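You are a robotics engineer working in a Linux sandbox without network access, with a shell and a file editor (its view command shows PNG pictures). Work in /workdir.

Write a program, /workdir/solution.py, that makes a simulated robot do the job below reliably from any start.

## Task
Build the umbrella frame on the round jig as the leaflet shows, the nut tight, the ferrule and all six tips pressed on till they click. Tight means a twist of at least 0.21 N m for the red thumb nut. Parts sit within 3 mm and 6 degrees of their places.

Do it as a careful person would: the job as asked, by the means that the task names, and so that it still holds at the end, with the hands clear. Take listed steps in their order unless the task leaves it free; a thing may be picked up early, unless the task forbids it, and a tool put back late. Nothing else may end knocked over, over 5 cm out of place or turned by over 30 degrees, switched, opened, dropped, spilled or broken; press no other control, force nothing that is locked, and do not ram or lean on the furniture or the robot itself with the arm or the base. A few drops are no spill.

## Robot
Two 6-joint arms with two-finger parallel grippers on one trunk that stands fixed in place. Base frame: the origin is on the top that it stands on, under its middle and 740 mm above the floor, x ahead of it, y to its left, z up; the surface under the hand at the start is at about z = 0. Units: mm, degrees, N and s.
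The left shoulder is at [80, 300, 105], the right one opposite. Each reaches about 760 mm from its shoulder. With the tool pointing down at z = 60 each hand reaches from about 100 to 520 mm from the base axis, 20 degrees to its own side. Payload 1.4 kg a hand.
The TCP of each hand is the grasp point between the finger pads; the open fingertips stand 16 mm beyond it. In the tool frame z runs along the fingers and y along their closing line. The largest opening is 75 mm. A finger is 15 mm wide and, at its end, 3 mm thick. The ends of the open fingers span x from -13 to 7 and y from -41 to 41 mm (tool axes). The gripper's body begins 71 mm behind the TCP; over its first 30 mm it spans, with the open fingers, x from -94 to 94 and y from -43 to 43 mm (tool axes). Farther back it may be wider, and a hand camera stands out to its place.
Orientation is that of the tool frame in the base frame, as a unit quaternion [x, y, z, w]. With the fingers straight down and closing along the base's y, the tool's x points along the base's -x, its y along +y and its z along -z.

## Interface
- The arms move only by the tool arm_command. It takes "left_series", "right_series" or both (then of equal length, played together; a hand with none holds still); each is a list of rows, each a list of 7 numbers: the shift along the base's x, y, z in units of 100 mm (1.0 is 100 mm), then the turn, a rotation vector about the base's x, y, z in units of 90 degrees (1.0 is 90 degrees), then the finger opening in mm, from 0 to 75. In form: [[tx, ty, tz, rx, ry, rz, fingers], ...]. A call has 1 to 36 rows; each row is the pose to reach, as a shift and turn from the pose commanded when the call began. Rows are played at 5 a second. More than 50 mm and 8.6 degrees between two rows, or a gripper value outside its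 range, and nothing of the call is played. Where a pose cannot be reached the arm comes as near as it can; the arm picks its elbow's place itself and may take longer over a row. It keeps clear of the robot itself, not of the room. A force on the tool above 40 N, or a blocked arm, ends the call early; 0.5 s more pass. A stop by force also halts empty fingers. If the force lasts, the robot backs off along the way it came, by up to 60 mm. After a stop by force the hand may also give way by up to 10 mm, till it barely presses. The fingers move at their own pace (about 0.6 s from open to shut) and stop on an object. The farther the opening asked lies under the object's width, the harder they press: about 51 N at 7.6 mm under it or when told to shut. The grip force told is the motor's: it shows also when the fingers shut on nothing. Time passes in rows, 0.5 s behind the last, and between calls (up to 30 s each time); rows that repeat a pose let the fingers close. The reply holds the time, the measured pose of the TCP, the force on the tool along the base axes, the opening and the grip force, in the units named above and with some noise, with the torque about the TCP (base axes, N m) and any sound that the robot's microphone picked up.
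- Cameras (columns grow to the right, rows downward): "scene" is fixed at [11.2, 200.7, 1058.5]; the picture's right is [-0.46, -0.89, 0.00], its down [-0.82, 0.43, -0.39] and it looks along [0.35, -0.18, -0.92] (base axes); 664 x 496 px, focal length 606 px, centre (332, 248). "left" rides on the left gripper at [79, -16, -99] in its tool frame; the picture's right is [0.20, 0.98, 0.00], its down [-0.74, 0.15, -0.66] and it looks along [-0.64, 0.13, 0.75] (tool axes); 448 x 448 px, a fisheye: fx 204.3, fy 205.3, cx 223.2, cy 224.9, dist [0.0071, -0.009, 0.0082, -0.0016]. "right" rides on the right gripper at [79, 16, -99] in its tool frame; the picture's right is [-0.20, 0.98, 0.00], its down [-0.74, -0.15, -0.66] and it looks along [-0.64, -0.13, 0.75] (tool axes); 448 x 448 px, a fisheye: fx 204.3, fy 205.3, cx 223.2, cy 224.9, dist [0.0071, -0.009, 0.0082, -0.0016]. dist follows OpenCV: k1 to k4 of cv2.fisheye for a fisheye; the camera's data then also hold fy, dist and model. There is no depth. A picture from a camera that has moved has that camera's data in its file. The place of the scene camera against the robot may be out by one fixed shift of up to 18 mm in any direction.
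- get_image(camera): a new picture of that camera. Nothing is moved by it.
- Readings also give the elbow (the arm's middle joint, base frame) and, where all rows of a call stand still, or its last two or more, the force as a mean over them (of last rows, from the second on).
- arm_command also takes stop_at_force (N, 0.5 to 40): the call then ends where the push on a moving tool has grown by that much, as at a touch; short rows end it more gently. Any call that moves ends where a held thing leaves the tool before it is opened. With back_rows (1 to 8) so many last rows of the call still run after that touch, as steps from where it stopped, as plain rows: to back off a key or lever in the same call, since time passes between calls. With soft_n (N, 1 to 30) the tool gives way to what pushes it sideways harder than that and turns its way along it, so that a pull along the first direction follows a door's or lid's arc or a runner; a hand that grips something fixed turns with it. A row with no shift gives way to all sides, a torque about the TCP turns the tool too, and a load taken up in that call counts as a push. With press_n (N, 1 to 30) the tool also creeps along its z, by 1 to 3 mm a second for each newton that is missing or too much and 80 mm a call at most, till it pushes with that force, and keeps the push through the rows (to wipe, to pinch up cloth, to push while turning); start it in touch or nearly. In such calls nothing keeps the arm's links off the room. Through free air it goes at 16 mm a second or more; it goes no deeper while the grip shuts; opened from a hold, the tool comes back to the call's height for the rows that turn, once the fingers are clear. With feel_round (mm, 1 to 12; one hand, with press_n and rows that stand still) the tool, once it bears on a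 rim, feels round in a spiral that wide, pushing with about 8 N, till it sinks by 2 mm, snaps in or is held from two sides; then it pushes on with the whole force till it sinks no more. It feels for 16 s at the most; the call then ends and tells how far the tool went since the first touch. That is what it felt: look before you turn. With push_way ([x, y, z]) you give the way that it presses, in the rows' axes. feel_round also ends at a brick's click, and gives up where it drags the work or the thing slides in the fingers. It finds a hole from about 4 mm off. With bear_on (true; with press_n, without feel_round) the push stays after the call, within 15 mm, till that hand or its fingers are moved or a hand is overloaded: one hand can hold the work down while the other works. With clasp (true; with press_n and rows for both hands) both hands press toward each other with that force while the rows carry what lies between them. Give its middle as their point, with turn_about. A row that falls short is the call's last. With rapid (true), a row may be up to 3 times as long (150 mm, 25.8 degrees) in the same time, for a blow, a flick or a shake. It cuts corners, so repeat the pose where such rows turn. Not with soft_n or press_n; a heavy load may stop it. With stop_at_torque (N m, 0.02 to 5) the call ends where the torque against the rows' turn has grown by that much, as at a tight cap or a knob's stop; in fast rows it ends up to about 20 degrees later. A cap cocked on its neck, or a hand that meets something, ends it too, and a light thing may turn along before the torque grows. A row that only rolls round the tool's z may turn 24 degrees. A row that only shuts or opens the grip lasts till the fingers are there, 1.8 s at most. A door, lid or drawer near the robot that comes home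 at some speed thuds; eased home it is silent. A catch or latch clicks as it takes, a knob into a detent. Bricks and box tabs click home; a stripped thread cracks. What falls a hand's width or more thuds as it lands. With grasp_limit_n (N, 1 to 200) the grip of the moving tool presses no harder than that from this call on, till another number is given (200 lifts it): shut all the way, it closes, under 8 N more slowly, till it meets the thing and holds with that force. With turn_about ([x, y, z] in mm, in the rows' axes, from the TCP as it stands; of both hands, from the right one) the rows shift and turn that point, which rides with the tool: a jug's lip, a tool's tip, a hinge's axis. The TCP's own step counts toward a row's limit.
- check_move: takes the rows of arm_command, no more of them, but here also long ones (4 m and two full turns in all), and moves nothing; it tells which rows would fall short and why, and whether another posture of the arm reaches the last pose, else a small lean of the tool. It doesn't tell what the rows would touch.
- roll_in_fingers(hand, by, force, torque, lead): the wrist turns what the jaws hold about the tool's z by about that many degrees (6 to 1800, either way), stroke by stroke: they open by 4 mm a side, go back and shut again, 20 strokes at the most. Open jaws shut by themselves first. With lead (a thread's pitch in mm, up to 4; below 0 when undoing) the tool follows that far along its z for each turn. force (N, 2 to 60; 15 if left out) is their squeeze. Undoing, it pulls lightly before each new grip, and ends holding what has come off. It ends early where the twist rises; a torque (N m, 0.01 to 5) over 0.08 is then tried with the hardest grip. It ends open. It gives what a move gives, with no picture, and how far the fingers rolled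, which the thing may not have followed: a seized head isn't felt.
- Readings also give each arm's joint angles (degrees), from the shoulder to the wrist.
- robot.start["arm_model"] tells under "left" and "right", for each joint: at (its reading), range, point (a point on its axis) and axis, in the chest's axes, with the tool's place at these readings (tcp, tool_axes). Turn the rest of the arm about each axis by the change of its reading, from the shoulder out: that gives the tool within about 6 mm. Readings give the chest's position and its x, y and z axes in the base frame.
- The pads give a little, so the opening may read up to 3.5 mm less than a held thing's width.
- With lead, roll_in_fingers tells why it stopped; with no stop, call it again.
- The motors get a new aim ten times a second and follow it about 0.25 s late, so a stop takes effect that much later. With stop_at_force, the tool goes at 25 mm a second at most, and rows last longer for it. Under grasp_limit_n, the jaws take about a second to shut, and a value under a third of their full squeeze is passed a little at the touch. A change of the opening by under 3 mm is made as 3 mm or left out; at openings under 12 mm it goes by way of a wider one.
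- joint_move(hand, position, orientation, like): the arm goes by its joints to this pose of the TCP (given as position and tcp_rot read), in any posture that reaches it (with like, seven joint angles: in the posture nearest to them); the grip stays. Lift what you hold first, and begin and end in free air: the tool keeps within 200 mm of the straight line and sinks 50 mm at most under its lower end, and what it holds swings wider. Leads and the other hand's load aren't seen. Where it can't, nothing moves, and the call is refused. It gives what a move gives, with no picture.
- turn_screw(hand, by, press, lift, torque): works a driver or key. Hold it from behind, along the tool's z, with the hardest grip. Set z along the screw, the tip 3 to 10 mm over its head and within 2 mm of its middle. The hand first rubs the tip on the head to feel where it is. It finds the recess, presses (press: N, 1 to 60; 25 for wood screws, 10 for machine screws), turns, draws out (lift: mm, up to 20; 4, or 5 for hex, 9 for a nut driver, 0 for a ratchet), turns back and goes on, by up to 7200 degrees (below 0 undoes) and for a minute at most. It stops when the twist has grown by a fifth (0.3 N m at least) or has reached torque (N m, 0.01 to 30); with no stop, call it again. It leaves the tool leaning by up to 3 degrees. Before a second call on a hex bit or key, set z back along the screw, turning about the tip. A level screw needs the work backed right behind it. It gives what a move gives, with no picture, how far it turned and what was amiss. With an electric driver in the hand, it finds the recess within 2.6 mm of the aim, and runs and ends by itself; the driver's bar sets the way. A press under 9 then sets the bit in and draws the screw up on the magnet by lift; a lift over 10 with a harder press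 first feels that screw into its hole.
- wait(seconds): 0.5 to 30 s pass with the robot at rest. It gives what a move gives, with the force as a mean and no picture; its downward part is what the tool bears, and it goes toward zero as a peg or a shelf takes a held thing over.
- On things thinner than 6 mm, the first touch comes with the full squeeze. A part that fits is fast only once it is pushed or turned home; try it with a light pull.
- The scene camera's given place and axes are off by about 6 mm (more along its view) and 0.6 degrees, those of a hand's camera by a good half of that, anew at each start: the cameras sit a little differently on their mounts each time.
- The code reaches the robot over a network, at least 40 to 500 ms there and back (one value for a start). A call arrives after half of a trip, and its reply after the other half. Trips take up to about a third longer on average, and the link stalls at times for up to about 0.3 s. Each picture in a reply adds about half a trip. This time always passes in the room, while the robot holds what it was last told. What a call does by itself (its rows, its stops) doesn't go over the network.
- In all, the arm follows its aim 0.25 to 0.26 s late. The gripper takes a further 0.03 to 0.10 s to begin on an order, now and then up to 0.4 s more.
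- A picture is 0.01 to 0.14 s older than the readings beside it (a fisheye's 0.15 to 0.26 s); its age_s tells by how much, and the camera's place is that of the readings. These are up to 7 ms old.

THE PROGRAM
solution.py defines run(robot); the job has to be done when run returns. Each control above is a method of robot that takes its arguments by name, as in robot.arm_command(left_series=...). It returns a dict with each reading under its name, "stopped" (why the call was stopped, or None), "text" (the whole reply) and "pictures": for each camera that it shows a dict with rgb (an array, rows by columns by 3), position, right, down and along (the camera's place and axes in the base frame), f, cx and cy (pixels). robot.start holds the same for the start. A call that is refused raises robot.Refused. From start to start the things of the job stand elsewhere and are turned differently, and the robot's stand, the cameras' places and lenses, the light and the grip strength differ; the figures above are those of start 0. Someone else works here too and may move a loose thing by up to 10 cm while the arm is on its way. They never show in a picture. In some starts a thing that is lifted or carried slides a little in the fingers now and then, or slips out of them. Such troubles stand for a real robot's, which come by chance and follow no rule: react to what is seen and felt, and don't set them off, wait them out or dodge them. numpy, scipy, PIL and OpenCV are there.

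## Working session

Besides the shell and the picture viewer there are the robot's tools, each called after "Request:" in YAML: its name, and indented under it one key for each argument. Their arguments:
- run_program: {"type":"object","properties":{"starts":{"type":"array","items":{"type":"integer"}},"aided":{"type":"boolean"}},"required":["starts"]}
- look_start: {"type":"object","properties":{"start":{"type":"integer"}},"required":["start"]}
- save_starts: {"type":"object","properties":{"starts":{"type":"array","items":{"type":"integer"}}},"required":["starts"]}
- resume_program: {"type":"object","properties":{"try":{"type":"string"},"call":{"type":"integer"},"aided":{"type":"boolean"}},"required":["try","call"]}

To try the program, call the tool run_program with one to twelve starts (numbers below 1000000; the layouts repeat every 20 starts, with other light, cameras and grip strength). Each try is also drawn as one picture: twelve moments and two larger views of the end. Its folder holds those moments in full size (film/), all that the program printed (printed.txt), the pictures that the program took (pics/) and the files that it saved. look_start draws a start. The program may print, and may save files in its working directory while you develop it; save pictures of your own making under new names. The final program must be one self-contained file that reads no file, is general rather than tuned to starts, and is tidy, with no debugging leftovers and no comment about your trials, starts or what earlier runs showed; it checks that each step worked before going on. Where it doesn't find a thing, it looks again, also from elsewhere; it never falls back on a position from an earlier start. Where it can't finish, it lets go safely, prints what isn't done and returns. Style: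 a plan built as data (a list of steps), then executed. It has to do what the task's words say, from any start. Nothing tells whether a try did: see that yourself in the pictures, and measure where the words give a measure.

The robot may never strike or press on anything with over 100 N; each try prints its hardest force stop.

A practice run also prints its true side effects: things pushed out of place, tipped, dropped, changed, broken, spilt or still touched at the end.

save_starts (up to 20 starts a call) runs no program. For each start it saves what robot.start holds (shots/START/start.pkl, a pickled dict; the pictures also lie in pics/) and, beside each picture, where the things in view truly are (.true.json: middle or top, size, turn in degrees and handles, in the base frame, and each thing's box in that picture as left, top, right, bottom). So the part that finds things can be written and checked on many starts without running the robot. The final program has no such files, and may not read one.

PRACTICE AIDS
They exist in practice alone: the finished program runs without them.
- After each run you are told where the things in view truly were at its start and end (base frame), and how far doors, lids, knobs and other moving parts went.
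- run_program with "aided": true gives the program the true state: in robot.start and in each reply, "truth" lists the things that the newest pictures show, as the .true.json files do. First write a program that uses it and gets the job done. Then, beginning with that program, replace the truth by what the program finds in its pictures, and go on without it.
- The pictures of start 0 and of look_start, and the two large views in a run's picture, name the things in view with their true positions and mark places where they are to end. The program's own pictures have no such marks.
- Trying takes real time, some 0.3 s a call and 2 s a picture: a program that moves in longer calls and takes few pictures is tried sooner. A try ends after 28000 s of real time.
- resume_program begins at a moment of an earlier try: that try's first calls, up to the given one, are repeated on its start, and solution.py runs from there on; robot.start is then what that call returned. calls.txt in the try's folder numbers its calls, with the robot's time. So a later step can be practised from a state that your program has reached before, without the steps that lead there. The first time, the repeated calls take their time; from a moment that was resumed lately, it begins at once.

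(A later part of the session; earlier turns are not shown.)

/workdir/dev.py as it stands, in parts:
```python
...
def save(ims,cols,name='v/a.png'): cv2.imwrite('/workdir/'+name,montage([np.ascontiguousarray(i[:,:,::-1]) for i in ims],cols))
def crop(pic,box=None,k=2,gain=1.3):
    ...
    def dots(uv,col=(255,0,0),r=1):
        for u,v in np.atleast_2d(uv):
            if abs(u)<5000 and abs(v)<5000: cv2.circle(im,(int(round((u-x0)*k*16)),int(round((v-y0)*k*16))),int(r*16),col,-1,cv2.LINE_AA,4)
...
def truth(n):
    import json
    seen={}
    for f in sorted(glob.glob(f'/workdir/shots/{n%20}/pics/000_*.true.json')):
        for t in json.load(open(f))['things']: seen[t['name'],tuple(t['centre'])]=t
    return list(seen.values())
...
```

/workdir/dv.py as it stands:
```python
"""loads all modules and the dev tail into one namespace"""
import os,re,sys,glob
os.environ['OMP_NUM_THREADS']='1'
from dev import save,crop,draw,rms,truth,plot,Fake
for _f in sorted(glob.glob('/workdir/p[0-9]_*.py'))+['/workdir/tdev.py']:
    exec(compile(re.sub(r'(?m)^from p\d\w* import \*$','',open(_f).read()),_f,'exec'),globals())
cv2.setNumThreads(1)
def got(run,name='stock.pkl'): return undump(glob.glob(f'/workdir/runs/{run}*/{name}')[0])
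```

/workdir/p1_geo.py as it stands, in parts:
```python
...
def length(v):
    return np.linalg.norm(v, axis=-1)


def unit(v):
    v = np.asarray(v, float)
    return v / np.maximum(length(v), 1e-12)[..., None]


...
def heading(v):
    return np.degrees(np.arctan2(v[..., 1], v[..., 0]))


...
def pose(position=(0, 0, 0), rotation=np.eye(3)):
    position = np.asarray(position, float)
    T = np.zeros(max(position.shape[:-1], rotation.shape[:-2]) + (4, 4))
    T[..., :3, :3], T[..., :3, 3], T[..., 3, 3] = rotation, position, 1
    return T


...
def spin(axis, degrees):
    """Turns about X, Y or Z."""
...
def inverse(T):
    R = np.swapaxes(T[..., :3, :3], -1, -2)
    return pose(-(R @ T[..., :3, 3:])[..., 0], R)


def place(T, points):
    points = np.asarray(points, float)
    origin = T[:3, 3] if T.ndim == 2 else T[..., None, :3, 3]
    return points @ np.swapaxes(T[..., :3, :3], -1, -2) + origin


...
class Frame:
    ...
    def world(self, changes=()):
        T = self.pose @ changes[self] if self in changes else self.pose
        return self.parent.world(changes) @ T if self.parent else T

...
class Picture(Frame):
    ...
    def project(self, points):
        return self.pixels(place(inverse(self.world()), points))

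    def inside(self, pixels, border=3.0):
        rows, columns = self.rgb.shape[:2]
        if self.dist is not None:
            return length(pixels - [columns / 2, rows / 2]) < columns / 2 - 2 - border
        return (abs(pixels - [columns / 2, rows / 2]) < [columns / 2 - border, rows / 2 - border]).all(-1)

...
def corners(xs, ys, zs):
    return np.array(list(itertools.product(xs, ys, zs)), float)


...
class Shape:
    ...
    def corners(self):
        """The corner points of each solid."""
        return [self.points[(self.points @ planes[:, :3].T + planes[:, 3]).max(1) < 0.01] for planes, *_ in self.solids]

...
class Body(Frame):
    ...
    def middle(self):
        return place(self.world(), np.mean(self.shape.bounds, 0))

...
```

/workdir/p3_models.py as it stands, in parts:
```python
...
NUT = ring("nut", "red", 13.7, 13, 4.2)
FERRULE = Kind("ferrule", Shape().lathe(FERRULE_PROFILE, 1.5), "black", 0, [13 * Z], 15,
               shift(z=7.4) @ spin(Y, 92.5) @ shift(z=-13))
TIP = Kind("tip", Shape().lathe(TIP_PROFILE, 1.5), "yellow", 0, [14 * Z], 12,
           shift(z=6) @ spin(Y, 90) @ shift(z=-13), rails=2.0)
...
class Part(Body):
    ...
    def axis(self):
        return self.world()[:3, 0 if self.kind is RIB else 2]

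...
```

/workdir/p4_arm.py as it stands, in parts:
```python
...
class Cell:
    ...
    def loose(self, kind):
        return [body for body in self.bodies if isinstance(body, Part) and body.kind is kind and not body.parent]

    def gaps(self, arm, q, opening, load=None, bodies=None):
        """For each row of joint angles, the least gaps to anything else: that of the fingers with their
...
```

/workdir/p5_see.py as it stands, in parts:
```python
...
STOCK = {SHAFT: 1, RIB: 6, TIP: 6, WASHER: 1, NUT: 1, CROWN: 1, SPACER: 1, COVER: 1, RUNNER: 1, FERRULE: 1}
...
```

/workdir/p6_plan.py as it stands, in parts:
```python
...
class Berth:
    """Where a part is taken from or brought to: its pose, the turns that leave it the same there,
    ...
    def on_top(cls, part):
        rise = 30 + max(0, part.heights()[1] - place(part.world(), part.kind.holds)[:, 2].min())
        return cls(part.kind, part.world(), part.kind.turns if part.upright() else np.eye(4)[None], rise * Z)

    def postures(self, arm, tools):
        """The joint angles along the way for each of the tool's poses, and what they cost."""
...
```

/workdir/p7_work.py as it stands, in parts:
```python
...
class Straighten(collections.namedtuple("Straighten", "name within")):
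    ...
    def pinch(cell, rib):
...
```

Request:
run_program:
  starts: [33,34,35,36,37,38,39,40]

```text
start 33: the program ran to its end; ended at 112 s after 53 calls; force stops 0; side effects: none; picture: runs/044_start33/film.png
truly, at the start (base frame, mm): umbrella shaft middle [478.0, 363.0, 81.0], turned -95.0 degrees; black runner middle [429.0, 66.0, 16.0], turned -73.0 degrees; cream spacer middle [253.0, 117.0, 10.0], turned -75.0 degrees; white crown middle [630.0, 206.0, 8.0], turned 85.0 degrees; black rib middle [291.0, -249.0, 20.0], turned 92.0 degrees; black rib middle [329.0, -251.0, 20.0], turned 92.0 degrees; black rib middle [367.0, -252.0, 20.0], turned 92.0 degrees; black rib middle [405.0, -245.0, 20.0], turned 92.0 degrees; black rib middle [443.0, -247.0, 20.0], turned 92.0 degrees; black rib middle [481.0, -249.0, 20.0], turned 92.0 degrees; black cover middle [317.0, 195.0, 4.0], turned 76.0 degrees; blue washer middle [375.0, 407.0, 4.0], turned 83.0 degrees; yellow tip middle [476.0, 318.0, 16.0], turned -94.0 degrees; yellow tip middle [474.0, 285.0, 16.0], turned -94.0 degrees; yellow tip middle [472.0, 252.0, 16.0], turned -94.0 degrees; yellow tip middle [469.0, 219.0, 16.0], turned -94.0 degrees
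truly, at the end (base frame, mm): umbrella shaft middle [478.0, 362.0, 81.0], turned -95.0 degrees; black runner middle [429.0, 66.0, 16.0], turned -73.0 degrees; cream spacer middle [253.0, 117.0, 10.0], turned -75.0 degrees; white crown middle [630.0, 206.0, 8.0], turned 85.0 degrees; black rib middle [291.0, -249.0, 20.0], turned 92.0 degrees; black rib middle [329.0, -251.0, 20.0], turned 92.0 degrees; black rib middle [367.0, -252.0, 20.0], turned 92.0 degrees; black rib middle [405.0, -245.0, 20.0], turned 92.0 degrees; black rib middle [443.0, -247.0, 20.0], turned 92.0 degrees; black rib middle [481.0, -249.0, 20.0], turned 92.0 degrees; black cover middle [317.0, 195.0, 4.0], turned 76.0 degrees; blue washer middle [375.0, 407.0, 4.0], turned 83.0 degrees; yellow tip middle [476.0, 318.0, 16.0], turned -94.0 degrees; yellow tip middle [474.0, 285.0, 16.0], turned -94.0 degrees; yellow tip middle [472.0, 252.0, 16.0], turned -94.0 degrees; yellow tip middle [469.0, 219.0, 16.0], turned -94.0 degrees
last ['look round'] real 99 cpu 20

start 34: the program ran to its end; ended at 97 s after 50 calls; force stops 0; side effects: none; picture: runs/044_start34/film.png
truly, at the start (base frame, mm): umbrella shaft middle [454.0, 277.0, 81.0], turned -89.0 degrees; black runner middle [112.0, 146.0, 16.0], turned -175.0 degrees; cream spacer middle [348.0, 256.0, 10.0], turned 91.0 degrees; white crown middle [338.0, 178.0, 8.0], turned -172.0 degrees; black rib middle [225.0, -385.0, 20.0], turned 113.0 degrees; black rib middle [261.0, -373.0, 20.0], turned 113.0 degrees; black rib middle [297.0, -360.0, 20.0], turned 113.0 degrees; black rib middle [330.0, -340.0, 20.0], turned 113.0 degrees; black rib middle [366.0, -328.0, 20.0], turned 113.0 degrees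; black rib middle [402.0, -315.0, 20.0], turned 113.0 degrees; black cover middle [468.0, 403.0, 4.0], turned 21.0 degrees; blue washer middle [197.0, -94.0, 4.0], turned 81.0 degrees; yellow tip middle [456.0, 232.0, 16.0], turned -89.0 degrees; yellow tip middle [457.0, 199.0, 16.0], turned -89.0 degrees; yellow tip middle [457.0, 166.0, 16.0], turned -89.0 degrees; yellow tip middle [458.0, 133.0, 16.0], turned -89.0 degrees
truly, at the end (base frame, mm): umbrella shaft middle [454.0, 277.0, 81.0], turned -89.0 degrees; black runner middle [112.0, 146.0, 16.0], turned -175.0 degrees; cream spacer middle [348.0, 256.0, 10.0], turned 91.0 degrees; white crown middle [338.0, 178.0, 8.0], turned -172.0 degrees; black rib middle [225.0, -385.0, 20.0], turned 113.0 degrees; black rib middle [261.0, -373.0, 20.0], turned 113.0 degrees; black rib middle [297.0, -360.0, 20.0], turned 113.0 degrees; black rib middle [330.0, -340.0, 20.0], turned 113.0 degrees; black rib middle [366.0, -328.0, 20.0], turned 113.0 degrees; black rib middle [402.0, -315.0, 20.0], turned 113.0 degrees; black cover middle [468.0, 403.0, 4.0], turned 21.0 degrees; blue washer middle [197.0, -94.0, 4.0], turned 81.0 degrees; yellow tip middle [456.0, 232.0, 16.0], turned -89.0 degrees; yellow tip middle [457.0, 199.0, 16.0], turned -89.0 degrees; yellow tip middle [457.0, 166.0, 16.0], turned -89.0 degrees; yellow tip middle [458.0, 133.0, 16.0], turned -89.0 degrees
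last ['look round'] real 98 cpu 20

start 35: the program ran to its end; ended at 96 s after 50 calls; force stops 0; side effects: none; picture: runs/044_start35/film.png
truly, at the start (base frame, mm): umbrella shaft middle [450.0, 295.0, 81.0], turned -90.0 degrees; black runner middle [284.0, 265.0, 16.0], turned -115.0 degrees; cream spacer middle [219.0, -106.0, 10.0], turned -125.0 degrees; white crown middle [288.0, 77.0, 8.0], turned -113.0 degrees; black rib middle [210.0, -385.0, 20.0], turned 88.0 degrees; black rib middle [248.0, -389.0, 20.0], turned 88.0 degrees; black rib middle [285.0, -393.0, 20.0], turned 88.0 degrees; black rib middle [324.0, -389.0, 20.0], turned 88.0 degrees; black rib middle [362.0, -393.0, 20.0], turned 88.0 degrees; black rib middle [399.0, -397.0, 20.0], turned 88.0 degrees; blue washer middle [535.0, 242.0, 4.0], turned -71.0 degrees; yellow tip middle [451.0, 250.0, 16.0], turned -90.0 degrees; yellow tip middle [451.0, 217.0, 16.0], turned -90.0 degrees; yellow tip middle [451.0, 184.0, 16.0], turned -90.0 degrees; yellow tip middle [451.0, 151.0, 16.0], turned -90.0 degrees; yellow tip middle [451.0, 118.0, 16.0], turned -90.0 degrees
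truly, at the end (base frame, mm): umbrella shaft middle [450.0, 295.0, 81.0], turned -90.0 degrees; black runner middle [284.0, 265.0, 16.0], turned -115.0 degrees; cream spacer middle [219.0, -106.0, 10.0], turned -125.0 degrees; white crown middle [288.0, 77.0, 8.0], turned -113.0 degrees; black rib middle [210.0, -385.0, 20.0], turned 88.0 degrees; black rib middle [248.0, -389.0, 20.0], turned 88.0 degrees; black rib middle [285.0, -393.0, 20.0], turned 88.0 degrees; black rib middle [324.0, -389.0, 20.0], turned 88.0 degrees; black rib middle [362.0, -393.0, 20.0], turned 88.0 degrees; black rib middle [399.0, -397.0, 20.0], turned 88.0 degrees; black cover middle [181.0, 124.0, 4.0], turned 106.0 degrees; blue washer middle [535.0, 242.0, 4.0], turned -71.0 degrees; yellow tip middle [451.0, 250.0, 16.0], turned -90.0 degrees; yellow tip middle [451.0, 217.0, 16.0], turned -90.0 degrees; yellow tip middle [451.0, 184.0, 16.0], turned -90.0 degrees; yellow tip middle [451.0, 151.0, 16.0], turned -90.0 degrees
last ['look round'] real 98 cpu 19

start 36: the program ran to its end; ended at 78 s after 50 calls; force stops 0; side effects: none; picture: runs/044_start36/film.png
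truly, at the start (base frame, mm): umbrella shaft middle [421.0, 209.0, 81.0], turned -90.0 degrees; black runner middle [316.0, 175.0, 16.0], turned -92.0 degrees; cream spacer middle [213.0, 218.0, 10.0], turned -129.0 degrees; white crown middle [125.0, -31.0, 8.0], turned 11.0 degrees; black rib middle [162.0, -438.0, 20.0], turned 89.0 degrees; black rib middle [200.0, -442.0, 20.0], turned 89.0 degrees; black rib middle [238.0, -445.0, 20.0], turned 89.0 degrees; black rib middle [276.0, -440.0, 20.0], turned 89.0 degrees; black rib middle [314.0, -443.0, 20.0], turned 89.0 degrees; black rib middle [352.0, -447.0, 20.0], turned 89.0 degrees; black cover middle [572.0, 146.0, 4.0], turned 48.0 degrees; blue washer middle [406.0, 344.0, 4.0], turned 45.0 degrees; yellow tip middle [423.0, 164.0, 16.0], turned -90.0 degrees; yellow tip middle [423.0, 131.0, 16.0], turned -90.0 degrees; yellow tip middle [423.0, 98.0, 16.0], turned -90.0 degrees; yellow tip middle [423.0, 65.0, 16.0], turned -90.0 degrees
truly, at the end (base frame, mm): umbrella shaft middle [421.0, 209.0, 81.0], turned -90.0 degrees; black runner middle [316.0, 175.0, 16.0], turned -92.0 degrees; cream spacer middle [213.0, 218.0, 10.0], turned -129.0 degrees; white crown middle [125.0, -31.0, 8.0], turned 11.0 degrees; black rib middle [162.0, -438.0, 20.0], turned 89.0 degrees; black rib middle [200.0, -442.0, 20.0], turned 89.0 degrees; black rib middle [238.0, -445.0, 20.0], turned 89.0 degrees; black rib middle [276.0, -440.0, 20.0], turned 89.0 degrees; black rib middle [314.0, -443.0, 20.0], turned 89.0 degrees; black rib middle [352.0, -447.0, 20.0], turned 89.0 degrees; black cover middle [572.0, 146.0, 4.0], turned 48.0 degrees; blue washer middle [406.0, 344.0, 4.0], turned 45.0 degrees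; yellow tip middle [423.0, 164.0, 16.0], turned -90.0 degrees; yellow tip middle [423.0, 131.0, 16.0], turned -90.0 degrees; yellow tip middle [423.0, 98.0, 16.0], turned -90.0 degrees; yellow tip middle [423.0, 65.0, 16.0], turned -90.0 degrees
last ['look round'] real 84 cpu 19

start 37: the program ran to its end; ended at 77 s after 50 calls; force stops 0; side effects: none; picture: runs/044_start37/film.png
truly, at the start (base frame, mm): umbrella shaft middle [453.0, 301.0, 81.0], turned -91.0 degrees; black runner middle [171.0, 285.0, 16.0], turned -97.0 degrees; cream spacer middle [373.0, 104.0, 10.0], turned 143.0 degrees; white crown middle [336.0, 212.0, 8.0], turned -157.0 degrees; black rib middle [263.0, -377.0, 20.0], turned 88.0 degrees; black rib middle [301.0, -382.0, 20.0], turned 88.0 degrees; black rib middle [338.0, -386.0, 20.0], turned 88.0 degrees; black rib middle [377.0, -382.0, 20.0], turned 88.0 degrees; black rib middle [415.0, -386.0, 20.0], turned 88.0 degrees; black rib middle [452.0, -391.0, 20.0], turned 88.0 degrees; black cover middle [221.0, 33.0, 4.0], turned 4.0 degrees; blue washer middle [101.0, 105.0, 4.0], turned 147.0 degrees; yellow tip middle [454.0, 256.0, 16.0], turned -91.0 degrees; yellow tip middle [453.0, 223.0, 16.0], turned -91.0 degrees; yellow tip middle [453.0, 190.0, 16.0], turned -91.0 degrees; yellow tip middle [452.0, 157.0, 16.0], turned -91.0 degrees
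truly, at the end (base frame, mm): umbrella shaft middle [453.0, 301.0, 81.0], turned -91.0 degrees; black runner middle [171.0, 285.0, 16.0], turned -97.0 degrees; cream spacer middle [373.0, 104.0, 10.0], turned 143.0 degrees; white crown middle [336.0, 212.0, 8.0], turned -157.0 degrees; black rib middle [263.0, -377.0, 20.0], turned 88.0 degrees; black rib middle [301.0, -382.0, 20.0], turned 88.0 degrees; black rib middle [338.0, -386.0, 20.0], turned 88.0 degrees; black rib middle [377.0, -382.0, 20.0], turned 88.0 degrees; black rib middle [415.0, -386.0, 20.0], turned 88.0 degrees; black rib middle [452.0, -391.0, 20.0], turned 88.0 degrees; black cover middle [221.0, 33.0, 4.0], turned 4.0 degrees; blue washer middle [101.0, 105.0, 4.0], turned 147.0 degrees; yellow tip middle [454.0, 256.0, 16.0], turned -91.0 degrees; yellow tip middle [453.0, 223.0, 16.0], turned -91.0 degrees; yellow tip middle [453.0, 190.0, 16.0], turned -91.0 degrees; yellow tip middle [452.0, 157.0, 16.0], turned -91.0 degrees
last ['look round'] real 93 cpu 20

start 38: the program ran to its end; ended at 100 s after 53 calls; force stops 0; side effects: none; picture: runs/044_start38/film.png
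truly, at the start (base frame, mm): umbrella shaft middle [451.0, 462.0, 81.0], turned -90.0 degrees; black runner middle [480.0, 159.0, 16.0], turned -96.0 degrees; cream spacer middle [289.0, 409.0, 10.0], turned 6.0 degrees; white crown middle [542.0, 392.0, 8.0], turned 89.0 degrees; black rib middle [317.0, -273.0, 20.0], turned 99.0 degrees; black rib middle [355.0, -269.0, 20.0], turned 99.0 degrees; black rib middle [393.0, -266.0, 20.0], turned 99.0 degrees; black rib middle [430.0, -254.0, 20.0], turned 99.0 degrees; black rib middle [468.0, -251.0, 20.0], turned 99.0 degrees; black rib middle [506.0, -247.0, 20.0], turned 99.0 degrees; blue washer middle [252.0, 316.0, 4.0], turned -159.0 degrees; yellow tip middle [452.0, 417.0, 16.0], turned -90.0 degrees; yellow tip middle [452.0, 384.0, 16.0], turned -90.0 degrees; yellow tip middle [452.0, 351.0, 16.0], turned -90.0 degrees; yellow tip middle [453.0, 318.0, 16.0], turned -90.0 degrees; yellow tip middle [453.0, 285.0, 16.0], turned -90.0 degrees
truly, at the end (base frame, mm): umbrella shaft middle [451.0, 462.0, 81.0], turned -90.0 degrees; black runner middle [480.0, 159.0, 16.0], turned -96.0 degrees; cream spacer middle [289.0, 409.0, 10.0], turned 6.0 degrees; white crown middle [542.0, 392.0, 8.0], turned 89.0 degrees; black rib middle [317.0, -273.0, 20.0], turned 99.0 degrees; black rib middle [355.0, -269.0, 20.0], turned 99.0 degrees; black rib middle [393.0, -266.0, 20.0], turned 99.0 degrees; black rib middle [430.0, -254.0, 20.0], turned 99.0 degrees; black rib middle [468.0, -251.0, 20.0], turned 99.0 degrees; black rib middle [506.0, -247.0, 20.0], turned 99.0 degrees; black cover middle [137.0, 388.0, 4.0], turned 123.0 degrees; blue washer middle [252.0, 316.0, 4.0], turned -159.0 degrees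; yellow tip middle [452.0, 417.0, 16.0], turned -90.0 degrees; yellow tip middle [452.0, 384.0, 16.0], turned -90.0 degrees; yellow tip middle [452.0, 351.0, 16.0], turned -90.0 degrees; yellow tip middle [453.0, 318.0, 16.0], turned -90.0 degrees
last ['look round'] real 100 cpu 20

start 39: the program ran to its end; ended at 77 s after 50 calls; force stops 0; side effects: none; picture: runs/044_start39/film.png
truly, at the start (base frame, mm): umbrella shaft middle [465.0, 302.0, 81.0], turned -100.0 degrees; black runner middle [292.0, 207.0, 16.0], turned 19.0 degrees; cream spacer middle [210.0, 124.0, 10.0], turned -68.0 degrees; white crown middle [231.0, 335.0, 8.0], turned 16.0 degrees; black rib middle [232.0, -333.0, 20.0], turned 78.0 degrees; black rib middle [268.0, -344.0, 20.0], turned 78.0 degrees; black rib middle [305.0, -354.0, 20.0], turned 78.0 degrees; black rib middle [343.0, -356.0, 20.0], turned 78.0 degrees; black rib middle [380.0, -367.0, 20.0], turned 78.0 degrees; black rib middle [417.0, -377.0, 20.0], turned 78.0 degrees; black cover middle [210.0, -28.0, 4.0], turned -3.0 degrees; blue washer middle [306.0, 370.0, 4.0], turned -37.0 degrees; yellow tip middle [459.0, 257.0, 16.0], turned -100.0 degrees; yellow tip middle [453.0, 225.0, 16.0], turned -100.0 degrees; yellow tip middle [448.0, 192.0, 16.0], turned -100.0 degrees; yellow tip middle [442.0, 160.0, 16.0], turned -100.0 degrees
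truly, at the end (base frame, mm): umbrella shaft middle [465.0, 302.0, 81.0], turned -100.0 degrees; black runner middle [292.0, 207.0, 16.0], turned 19.0 degrees; cream spacer middle [210.0, 124.0, 10.0], turned -68.0 degrees; white crown middle [231.0, 335.0, 8.0], turned 16.0 degrees; black rib middle [232.0, -333.0, 20.0], turned 78.0 degrees; black rib middle [268.0, -344.0, 20.0], turned 78.0 degrees; black rib middle [305.0, -354.0, 20.0], turned 78.0 degrees; black rib middle [343.0, -356.0, 20.0], turned 78.0 degrees; black rib middle [380.0, -367.0, 20.0], turned 78.0 degrees; black rib middle [417.0, -377.0, 20.0], turned 78.0 degrees; black cover middle [210.0, -28.0, 4.0], turned -3.0 degrees; blue washer middle [306.0, 370.0, 4.0], turned -37.0 degrees; yellow tip middle [459.0, 257.0, 16.0], turned -100.0 degrees; yellow tip middle [453.0, 225.0, 16.0], turned -100.0 degrees; yellow tip middle [448.0, 192.0, 16.0], turned -100.0 degrees; yellow tip middle [442.0, 160.0, 16.0], turned -100.0 degrees
last ['look round'] real 94 cpu 20

start 40: the program ran to its end; ended at 75 s after 50 calls; force stops 0; side effects: none; picture: runs/044_start40/film.png
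truly, at the start (base frame, mm): umbrella shaft middle [473.0, 346.0, 81.0], turned -92.0 degrees; cream spacer middle [139.0, 198.0, 10.0], turned 159.0 degrees; white crown middle [288.0, 211.0, 8.0], turned -165.0 degrees; black rib middle [367.0, -299.0, 20.0], turned 109.0 degrees; black rib middle [404.0, -290.0, 20.0], turned 109.0 degrees; black rib middle [441.0, -280.0, 20.0], turned 109.0 degrees; black rib middle [475.0, -262.0, 20.0], turned 109.0 degrees; black rib middle [512.0, -253.0, 20.0], turned 109.0 degrees; black rib middle [549.0, -244.0, 20.0], turned 109.0 degrees; black cover middle [184.0, 13.0, 4.0], turned -19.0 degrees; blue washer middle [481.0, -116.0, 4.0], turned -67.0 degrees; yellow tip middle [473.0, 301.0, 16.0], turned -92.0 degrees; yellow tip middle [471.0, 268.0, 16.0], turned -92.0 degrees; yellow tip middle [470.0, 235.0, 16.0], turned -92.0 degrees; yellow tip middle [469.0, 202.0, 16.0], turned -92.0 degrees; yellow tip middle [467.0, 169.0, 16.0], turned -92.0 degrees
truly, at the end (base frame, mm): umbrella shaft middle [473.0, 346.0, 81.0], turned -92.0 degrees; black runner middle [571.0, 433.0, 16.0], turned -175.0 degrees; cream spacer middle [139.0, 198.0, 10.0], turned 159.0 degrees; white crown middle [288.0, 211.0, 8.0], turned -165.0 degrees; black rib middle [367.0, -299.0, 20.0], turned 109.0 degrees; black rib middle [404.0, -290.0, 20.0], turned 109.0 degrees; black rib middle [441.0, -280.0, 20.0], turned 109.0 degrees; black rib middle [475.0, -262.0, 20.0], turned 109.0 degrees; black rib middle [512.0, -253.0, 20.0], turned 109.0 degrees; black rib middle [549.0, -244.0, 20.0], turned 109.0 degrees; black cover middle [184.0, 13.0, 4.0], turned -19.0 degrees; blue washer middle [481.0, -116.0, 4.0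], turned -67.0 degrees; yellow tip middle [473.0, 301.0, 16.0], turned -92.0 degrees; yellow tip middle [471.0, 268.0, 16.0], turned -92.0 degrees; yellow tip middle [470.0, 235.0, 16.0], turned -92.0 degrees; yellow tip middle [469.0, 202.0, 16.0], turned -92.0 degrees
last ['look round'] real 91 cpu 19
```

```bash
cd /workdir; cat > q14.py <<'E'
from dv import *
np.set_printoptions(precision=0,suppress=True,linewidth=170)
ims=[]
for n in range(21,41):
    st=got(f'04[234]_start{n}','lookround.pkl'); cell=st['cell']; T=truth(n)
    worst=[]
    for k in STOCK:
        for p in cell.loose(k):
            c=[t for t in T if k.name in t['name'] and 'rack' not in t['name']]
            if c and k is not TIP: worst.append((min(length(np.array(t['centre'][:2])-p.middle()[:2]) for t in c),k.name))
    f=cell.loose(FERRULE)[0]; nut=cell.loose(NUT)[0]
    leaf=cell.bodies[1]
    print(n,st['calls'],'jig',cell.jig.pose[:2,3],'%.0f'%heading(cell.jig.pose[:,0]),'leaf',leaf.pose[:2,3]-cell.jig.pose[:2,3],'%.0f'%heading(leaf.pose[:,0]),'ferrule',f.middle()[:2],'%.0f'%heading(f.axis()),'nut',nut.middle()[:2],'worst %.0f %s'%max(worst))
    im=np.full((300,400,3),255,np.uint8)
    for b in [cell.stand,*cell.bodies]:
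        for cs in b.shape.corners:
            P=place(b.world(),cs); P=np.c_[200-P[:,1]/3,280-P[:,0]/3].astype(np.float32)
            col=(255,0,0) if b is f else (0,160,0) if b is nut else (0,0,0)
            cv2.polylines(im,[cv2.convexHull(P).astype(np.int32)],True,col)
    cv2.putText(im,str(n),(3,18),0,.6,(0,0,255),2); ims.append(im)
save(ims,4)
E
rm -f v/a.png; python3 q14.py; grep -h SETB runs/043_start27/say.txt
```

```text
21 50 jig [357.   2.] 30 leaf [158. -30.] 3 ferrule [474. -68.] -70 nut [283. 279.] worst 6 rib
22 50 jig [353. -43.] 31 leaf [181.  53.] 1 ferrule [474.  22.] -145 nut [101. -56.] worst 15 shaft
23 50 jig [ 360. -141.] 32 leaf [177. -81.] 5 ferrule [ 550. -483.] -87 nut [ 208. -184.] worst 16 shaft
24 80 jig [357. -52.] 29 leaf [178.  -1.] -1 ferrule [ 474. -157.] 129 nut [ 199. -212.] worst 8 rib
25 50 jig [361. -55.] 29 leaf [174. -44.] 4 ferrule [263.  44.] -4 nut [376. 110.] worst 9 washer
26 52 jig [364. -59.] 28 leaf [172.  11.] -3 ferrule [290.  73.] -73 nut [190. -67.] worst 21 runner
27 87 jig [376. -45.] 31 leaf [159.  16.] -3 ferrule [ 135. -163.] 17 nut [247.  12.] worst 25 rib
28 70 jig [372. -39.] 31 leaf [174.  36.] 4 ferrule [259. -98.] -43 nut [204. -46.] worst 26 rib
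29 50 jig [322. -95.] 31 leaf [165. -81.] 1 ferrule [ 270. -220.] -92 nut [373.  58.] worst 18 rib
30 50 jig [308. -45.] 31 leaf [178.  -1.] 1 ferrule [ 535. -306.] 126 nut [ 422. -118.] worst 12 shaft
31 61 jig [ 353. -114.] 27 leaf [168. -33.] 0 ferrule [ 168. -370.] -115 nut [330.  33.] worst 31 rib
32 50 jig [362. -43.] 31 leaf [172. -26.] -0 ferrule [295. 127.] -99 nut [523. 346.] worst 12 cover
33 52 jig [350. -50.] 30 leaf [168. -24.] 0 ferrule [ 199. -126.] 86 nut [ 208. -182.] worst 16 washer
34 50 jig [370. -51.] 30 leaf [171. -21.] -2 ferrule [ 486. -154.] -14 nut [232.  20.] worst 14 rib
35 50 jig [364. -99.] 30 leaf [154.   6.] -4 ferrule [ 338. -254.] 177 nut [216. -48.] worst 5 crown
36 50 jig [ 373. -144.] 31 leaf [165.  11.] -5 ferrule [ 172. -122.] -169 nut [196. 130.] worst 21 rib
37 50 jig [ 350. -102.] 29 leaf [169. -37.] 3 ferrule [316.  88.] 16 nut [375.  27.] worst 17 rib
38 52 jig [356.  48.] 30 leaf [160.  31.] -1 ferrule [406. -81.] -66 nut [283. 245.] worst 6 rib
39 50 jig [362. -46.] 31 leaf [171. -16.] 5 ferrule [  56. -130.] 154 nut [172. -88.] worst 9 rib
40 50 jig [356. -49.] 30 leaf [180. 116.] 1 ferrule [ 272. -294.] -137 nut [329.  84.] worst 6 runner
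SETBACK look round 72 the right arm was stopped: row 5 (row 5: joint 4 at its end (1 is at the shoulder); short by 17.0 mm and 5.0 degrees)
```

View /workdir/v/a.png

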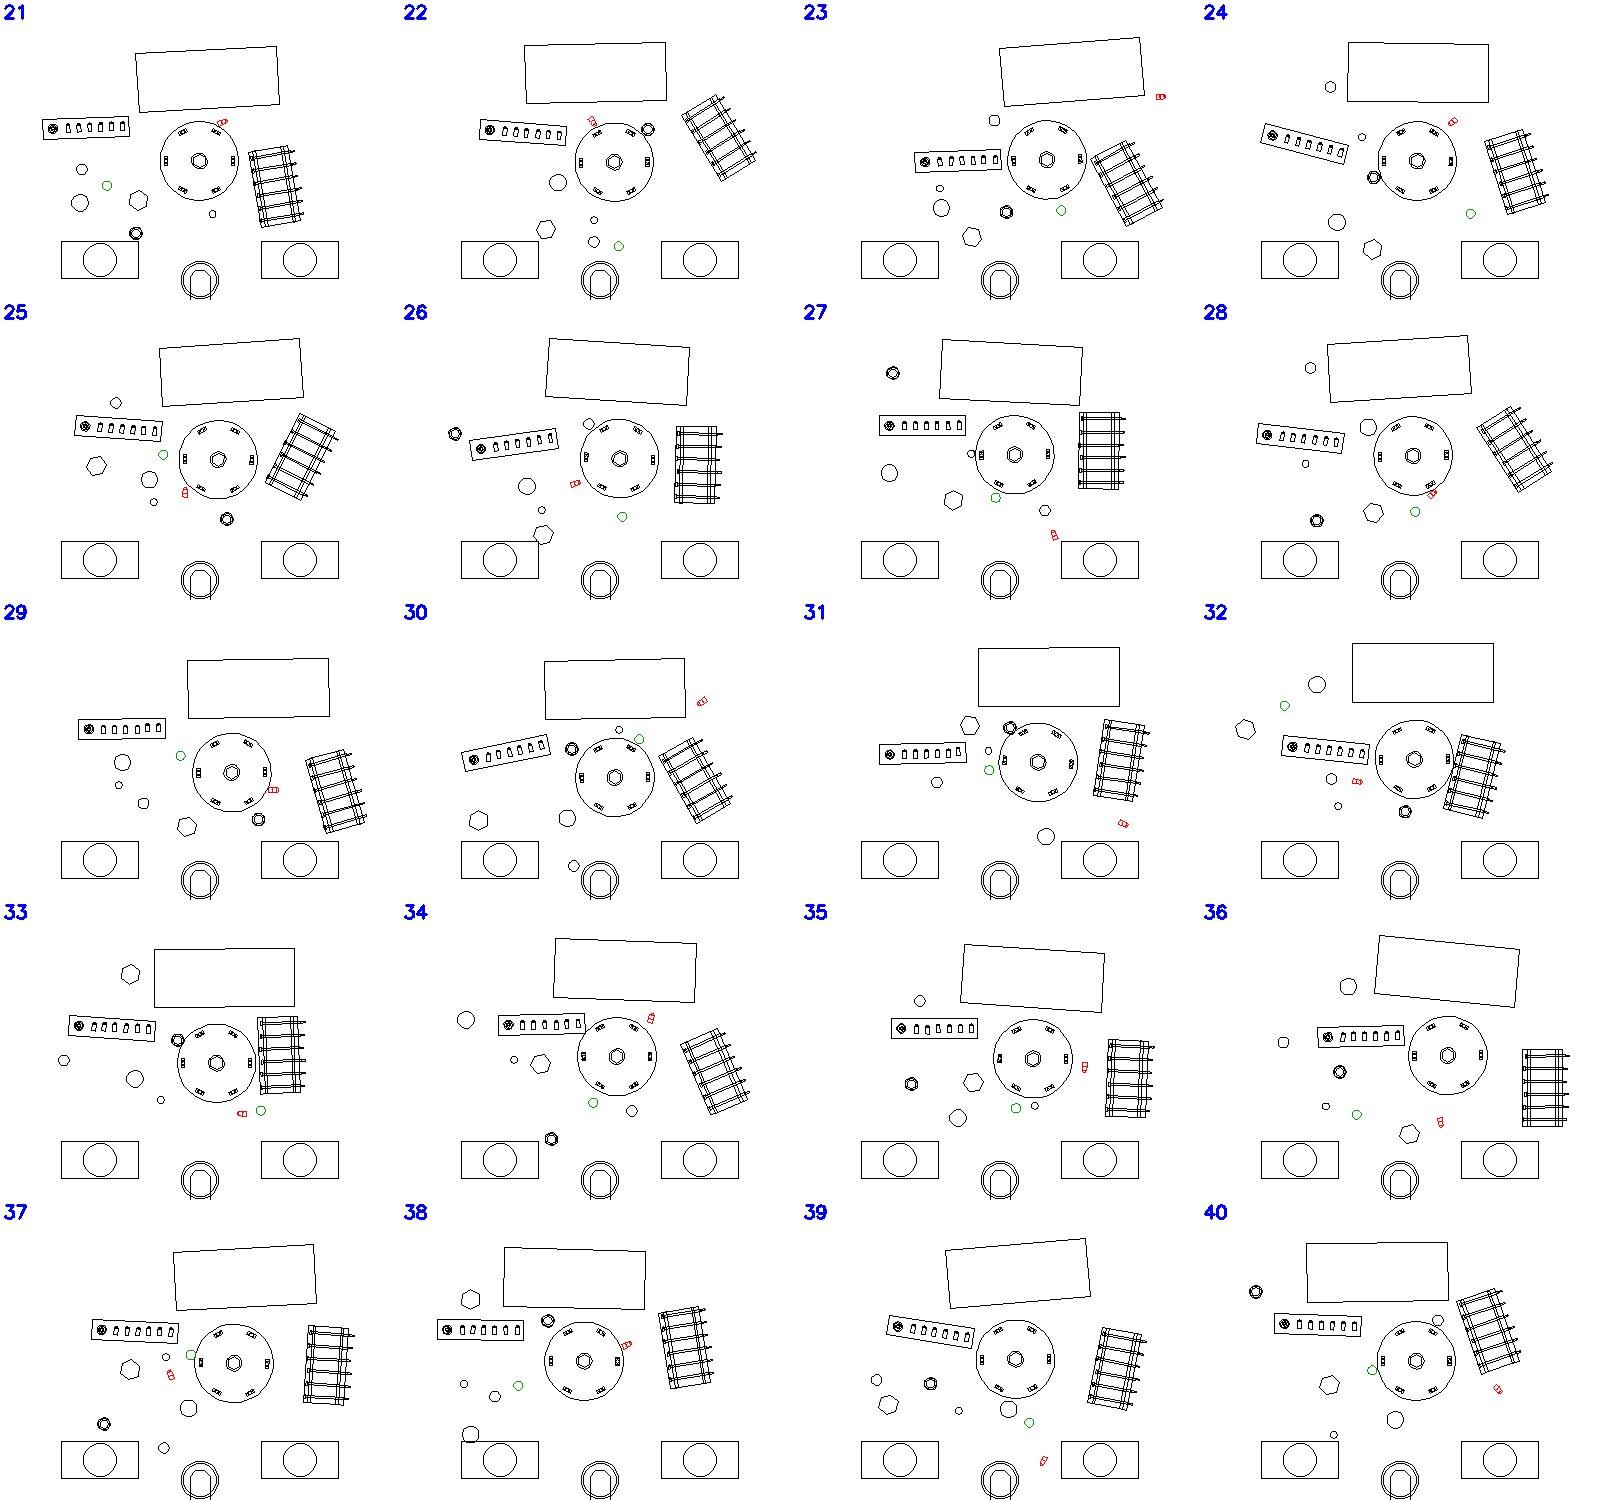

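```bash
cd /workdir; cat > q15.py <<'E'
from dv import *
np.set_printoptions(precision=0,suppress=True,linewidth=170)
for n in range(21,41):
    st=got(f'04[234]_start{n}','lookround.pkl'); cell=st['cell']
    f=cell.loose(FERRULE)[0]; bodies=[b for b in cell.bodies if b is not f]
    T=f.world(); point=place(T,f.kind.holds)[0]
    out=''
    for skew in range(-90,90,10):
        holds=np.array([inverse(T)@pose(point)@spin(Z,heading(f.axis())+y+skew)@pinch(t,5.9) for y in (0,180) for t in range(-42,73,6)])
        b=Berth.on_top(f); best=np.inf
        for arm in cell.arms:
            q,cost=b.postures(arm,b.pose@holds)
            i=np.isfinite(cost)
            if i.any():
                g=cell.gaps(arm,q[:,i].reshape(-1,6),27+12*abs(np.sin(np.radians(skew))),bodies=bodies).reshape(2,len(q),-1).min(1)
                best=min(best,np.where((g[0]>2)&(g[1]>5),cost[i]+(np.maximum(14-g[1],0)/6)**2,np.inf).min())
        out+=('|' if skew in(0,10) else '')+('.' if np.isinf(best) else str(min(9,int(best))))
    print(n,out)
E
timeout 900 python3 q15.py; sed -n 1,140p p1_geo.py
```

```text
21 .........|4|........
22 .........|.|...3....
23 111112...|.|41111111
24 2.321113.|.|.213....
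25 000000000|1|112.....
26 122000000|0|00000001
27 000000000|0|00000000
28 .........|.|.....001
29 .....0021|0|0.......
30 111114..4|5|......21
31 .....2100|0|00000001
32 000000000|0|00000000
33 000001110|0|00000000
34 1113..221|1|....2...
35 000000021|1|00000001
36 000000000|0|00000000
37 000000000|0|00000000
38 .......21|1|111.....
39 0.......0|0|00000000
40 000000000|0|00000000
import collections
import copy
import functools
import itertools

import cv2
import numpy as np
from scipy.optimize import least_squares
from scipy.spatial import ConvexHull
from scipy.spatial.transform import Rotation

X, Y, Z = np.eye(3)


class Setback(Exception):
    """Something did not go as planned; the step may be tried again."""


# ---------------------------------------------------------------- poses (mm, degrees, 4 x 4 matrices)

def length(v):
    return np.linalg.norm(v, axis=-1)


def unit(v):
    v = np.asarray(v, float)
    return v / np.maximum(length(v), 1e-12)[..., None]


def wrap(angle, period=360.0):
    return (angle + period / 2) % period - period / 2


def heading(v):
    return np.degrees(np.arctan2(v[..., 1], v[..., 0]))


def angle_between(a, b):
    return np.degrees(np.arccos(np.clip((unit(a) * unit(b)).sum(-1), -1, 1)))


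def pose(position=(0, 0, 0), rotation=np.eye(3)):
    position = np.asarray(position, float)
    T = np.zeros(max(position.shape[:-1], rotation.shape[:-2]) + (4, 4))
    T[..., :3, :3], T[..., :3, 3], T[..., 3, 3] = rotation, position, 1
    return T


def shift(x=0.0, y=0.0, z=0.0):
    return pose(np.stack(np.broadcast_arrays(x, y, z), -1))


def spin(axis, degrees):
    """Turns about X, Y or Z."""
    k, a = int(axis.argmax()), np.radians(degrees)
    i, j = (k + 1) % 3, (k + 2) % 3
    T = np.zeros(np.shape(a) + (4, 4))
    T[..., k, k] = T[..., 3, 3] = 1
    T[..., i, i] = T[..., j, j] = np.cos(a)
    T[..., j, i], T[..., i, j] = np.sin(a), -np.sin(a)
    return T


def nudge(x):
    """The motion by three shifts and a rotation vector."""
    return pose(x[:3], cv2.Rodrigues(np.radians(np.asarray(x[3:], float)))[0])


def turn_vector(T):
    return Rotation.from_matrix(T[..., :3, :3]).as_rotvec(degrees=True)


def motion(T):
    """The six numbers that `nudge` makes T from."""
    return np.concatenate([T[..., :3, 3], turn_vector(T)], -1)


def inverse(T):
    R = np.swapaxes(T[..., :3, :3], -1, -2)
    return pose(-(R @ T[..., :3, 3:])[..., 0], R)


def place(T, points):
    points = np.asarray(points, float)
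    origin = T[:3, 3] if T.ndim == 2 else T[..., None, :3, 3]
    return points @ np.swapaxes(T[..., :3, :3], -1, -2) + origin


def blend(a, b, shares):
    """Poses on the straight way from a to b."""
    step = motion(inverse(a) @ b)
    return np.array([a @ nudge(step * share) for share in shares])


def combine(*factors):
    """All products of one pose from each list."""
    return functools.reduce(lambda a, b: (a.reshape(-1, 1, 4, 4) @ b.reshape(-1, 4, 4)).reshape(-1, 4, 4), factors)


class Frame:
    """A pose, in the base frame or in a parent frame."""

    def __init__(self, pose, parent=None):
        self.pose, self.parent = pose, parent

    def chain(self):
        return [self] + (self.parent.chain() if self.parent else [])

    def world(self, changes=()):
        T = self.pose @ changes[self] if self in changes else self.pose
        return self.parent.world(changes) @ T if self.parent else T

    def hang(self, parent):
        """Gives the frame another parent without moving it."""
        T = self.world()
        self.pose, self.parent = inverse(parent.world()) @ T if parent else T, parent


# ---------------------------------------------------------------- pictures

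def camera_pose(data):
    u, _, v = np.linalg.svd(np.array([data["right"], data["down"], data["along"]], float).T)
    return pose(data["position"], u @ v)


class Picture(Frame):
    """A picture with its lens; `hand` is the hand that carried the camera, as it stood then."""

    def __init__(self, data, pose, hand=None):
        super().__init__(pose, hand)
        self.rgb = np.asarray(data["rgb"])
        self.focal = np.array([data["f"], data.get("fy", data["f"])], float)
        self.centre = np.array([data["cx"], data["cy"]], float)
        self.dist = data.get("dist")

    def copy(self, pose, parent):
        twin = copy.copy(self)
        twin.pose, twin.parent = pose, parent
        return twin
```

```bash
cd /workdir; cat > q16.py <<'E'
from dv import *
P=got('042_start24','pics.pkl')
ims=[]; c=[]
for p in P:
    o=p.robot[1]; T=o.world(); mid=place(T,(-30,0,-70)); d=length(mid-p.world()[:3,3]); u=p.project(mid)
    if p.inside(u,90) and d<260:
        v=unit(place(inverse(T),p.world()[:3,3])-(-30,0,-70)); c.append((p,v,d))
print(len(c))
for target in ((1,0,0),(-1,0,0),(0,1,0),(0,-1,0),(.7,.7,0),(-.7,0,.7)):
    p,v,d=max(c,key=lambda e:e[1]@target); print(p.call,v,d)
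    o=p.robot[1]; T=o.world(); u=p.project(place(T,(-20,0,-70)))
    h=130; box=(u[0]-h,u[1]-h,u[0]+h,u[1]+h); im,dots=crop(p,box,2,1.8)
    for cs,col in ((corners((-94,94),(-43,43),(-101,-71)),(255,0,0)),(corners((-94,7),(-56,56),(-92,-64)),(0,255,255))):
        for a,b in itertools.combinations(cs,2):
            if (abs(a-b)>1e-6).sum()==1: dots(p.project(place(T,a+np.linspace(0,1,25)[:,None]*(b-a))),col,1)
    ims.append(im)
save(ims,3)
E
rm -f v/a.png; timeout 900 python3 q16.py
```

```text
0Traceback (most recent call last):
  File "/workdir/q16.py", line 10, in <module>
    p,v,d=max(c,key=lambda e:e[1]@target); print(p.call,v,d)
          ~~~^^^^^^^^^^^^^^^^^^^^^^^^^^^^
ValueError: max() iterable argument is empty
```

View /workdir/v/a.png

```text
The path /workdir/v/a.png does not exist. Please provide a valid path.
```

```bash
cd /workdir; sed -i 's/if p.inside(u,90) and d<260:/if p.inside(u,40) and d<420:/; s/h=130;/h=26000\/d;/; s/crop(p,box,2,1.8)/crop(p,box,260\/h,1.8)/' q16.py; rm -f v/a.png; timeout 900 python3 q16.py
```

```text
18
144 [0.74 0.56 0.38] 277.66045885613806
323 [-0.39 -0.89 -0.24] 227.14401250801657
232 [ 0.05  1.   -0.08] 207.36107217093334
323 [-0.39 -0.89 -0.24] 227.14401250801657
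115 [0.64 0.75 0.16] 274.0825428462059
323 [-0.39 -0.89 -0.24] 227.14401250801657
```

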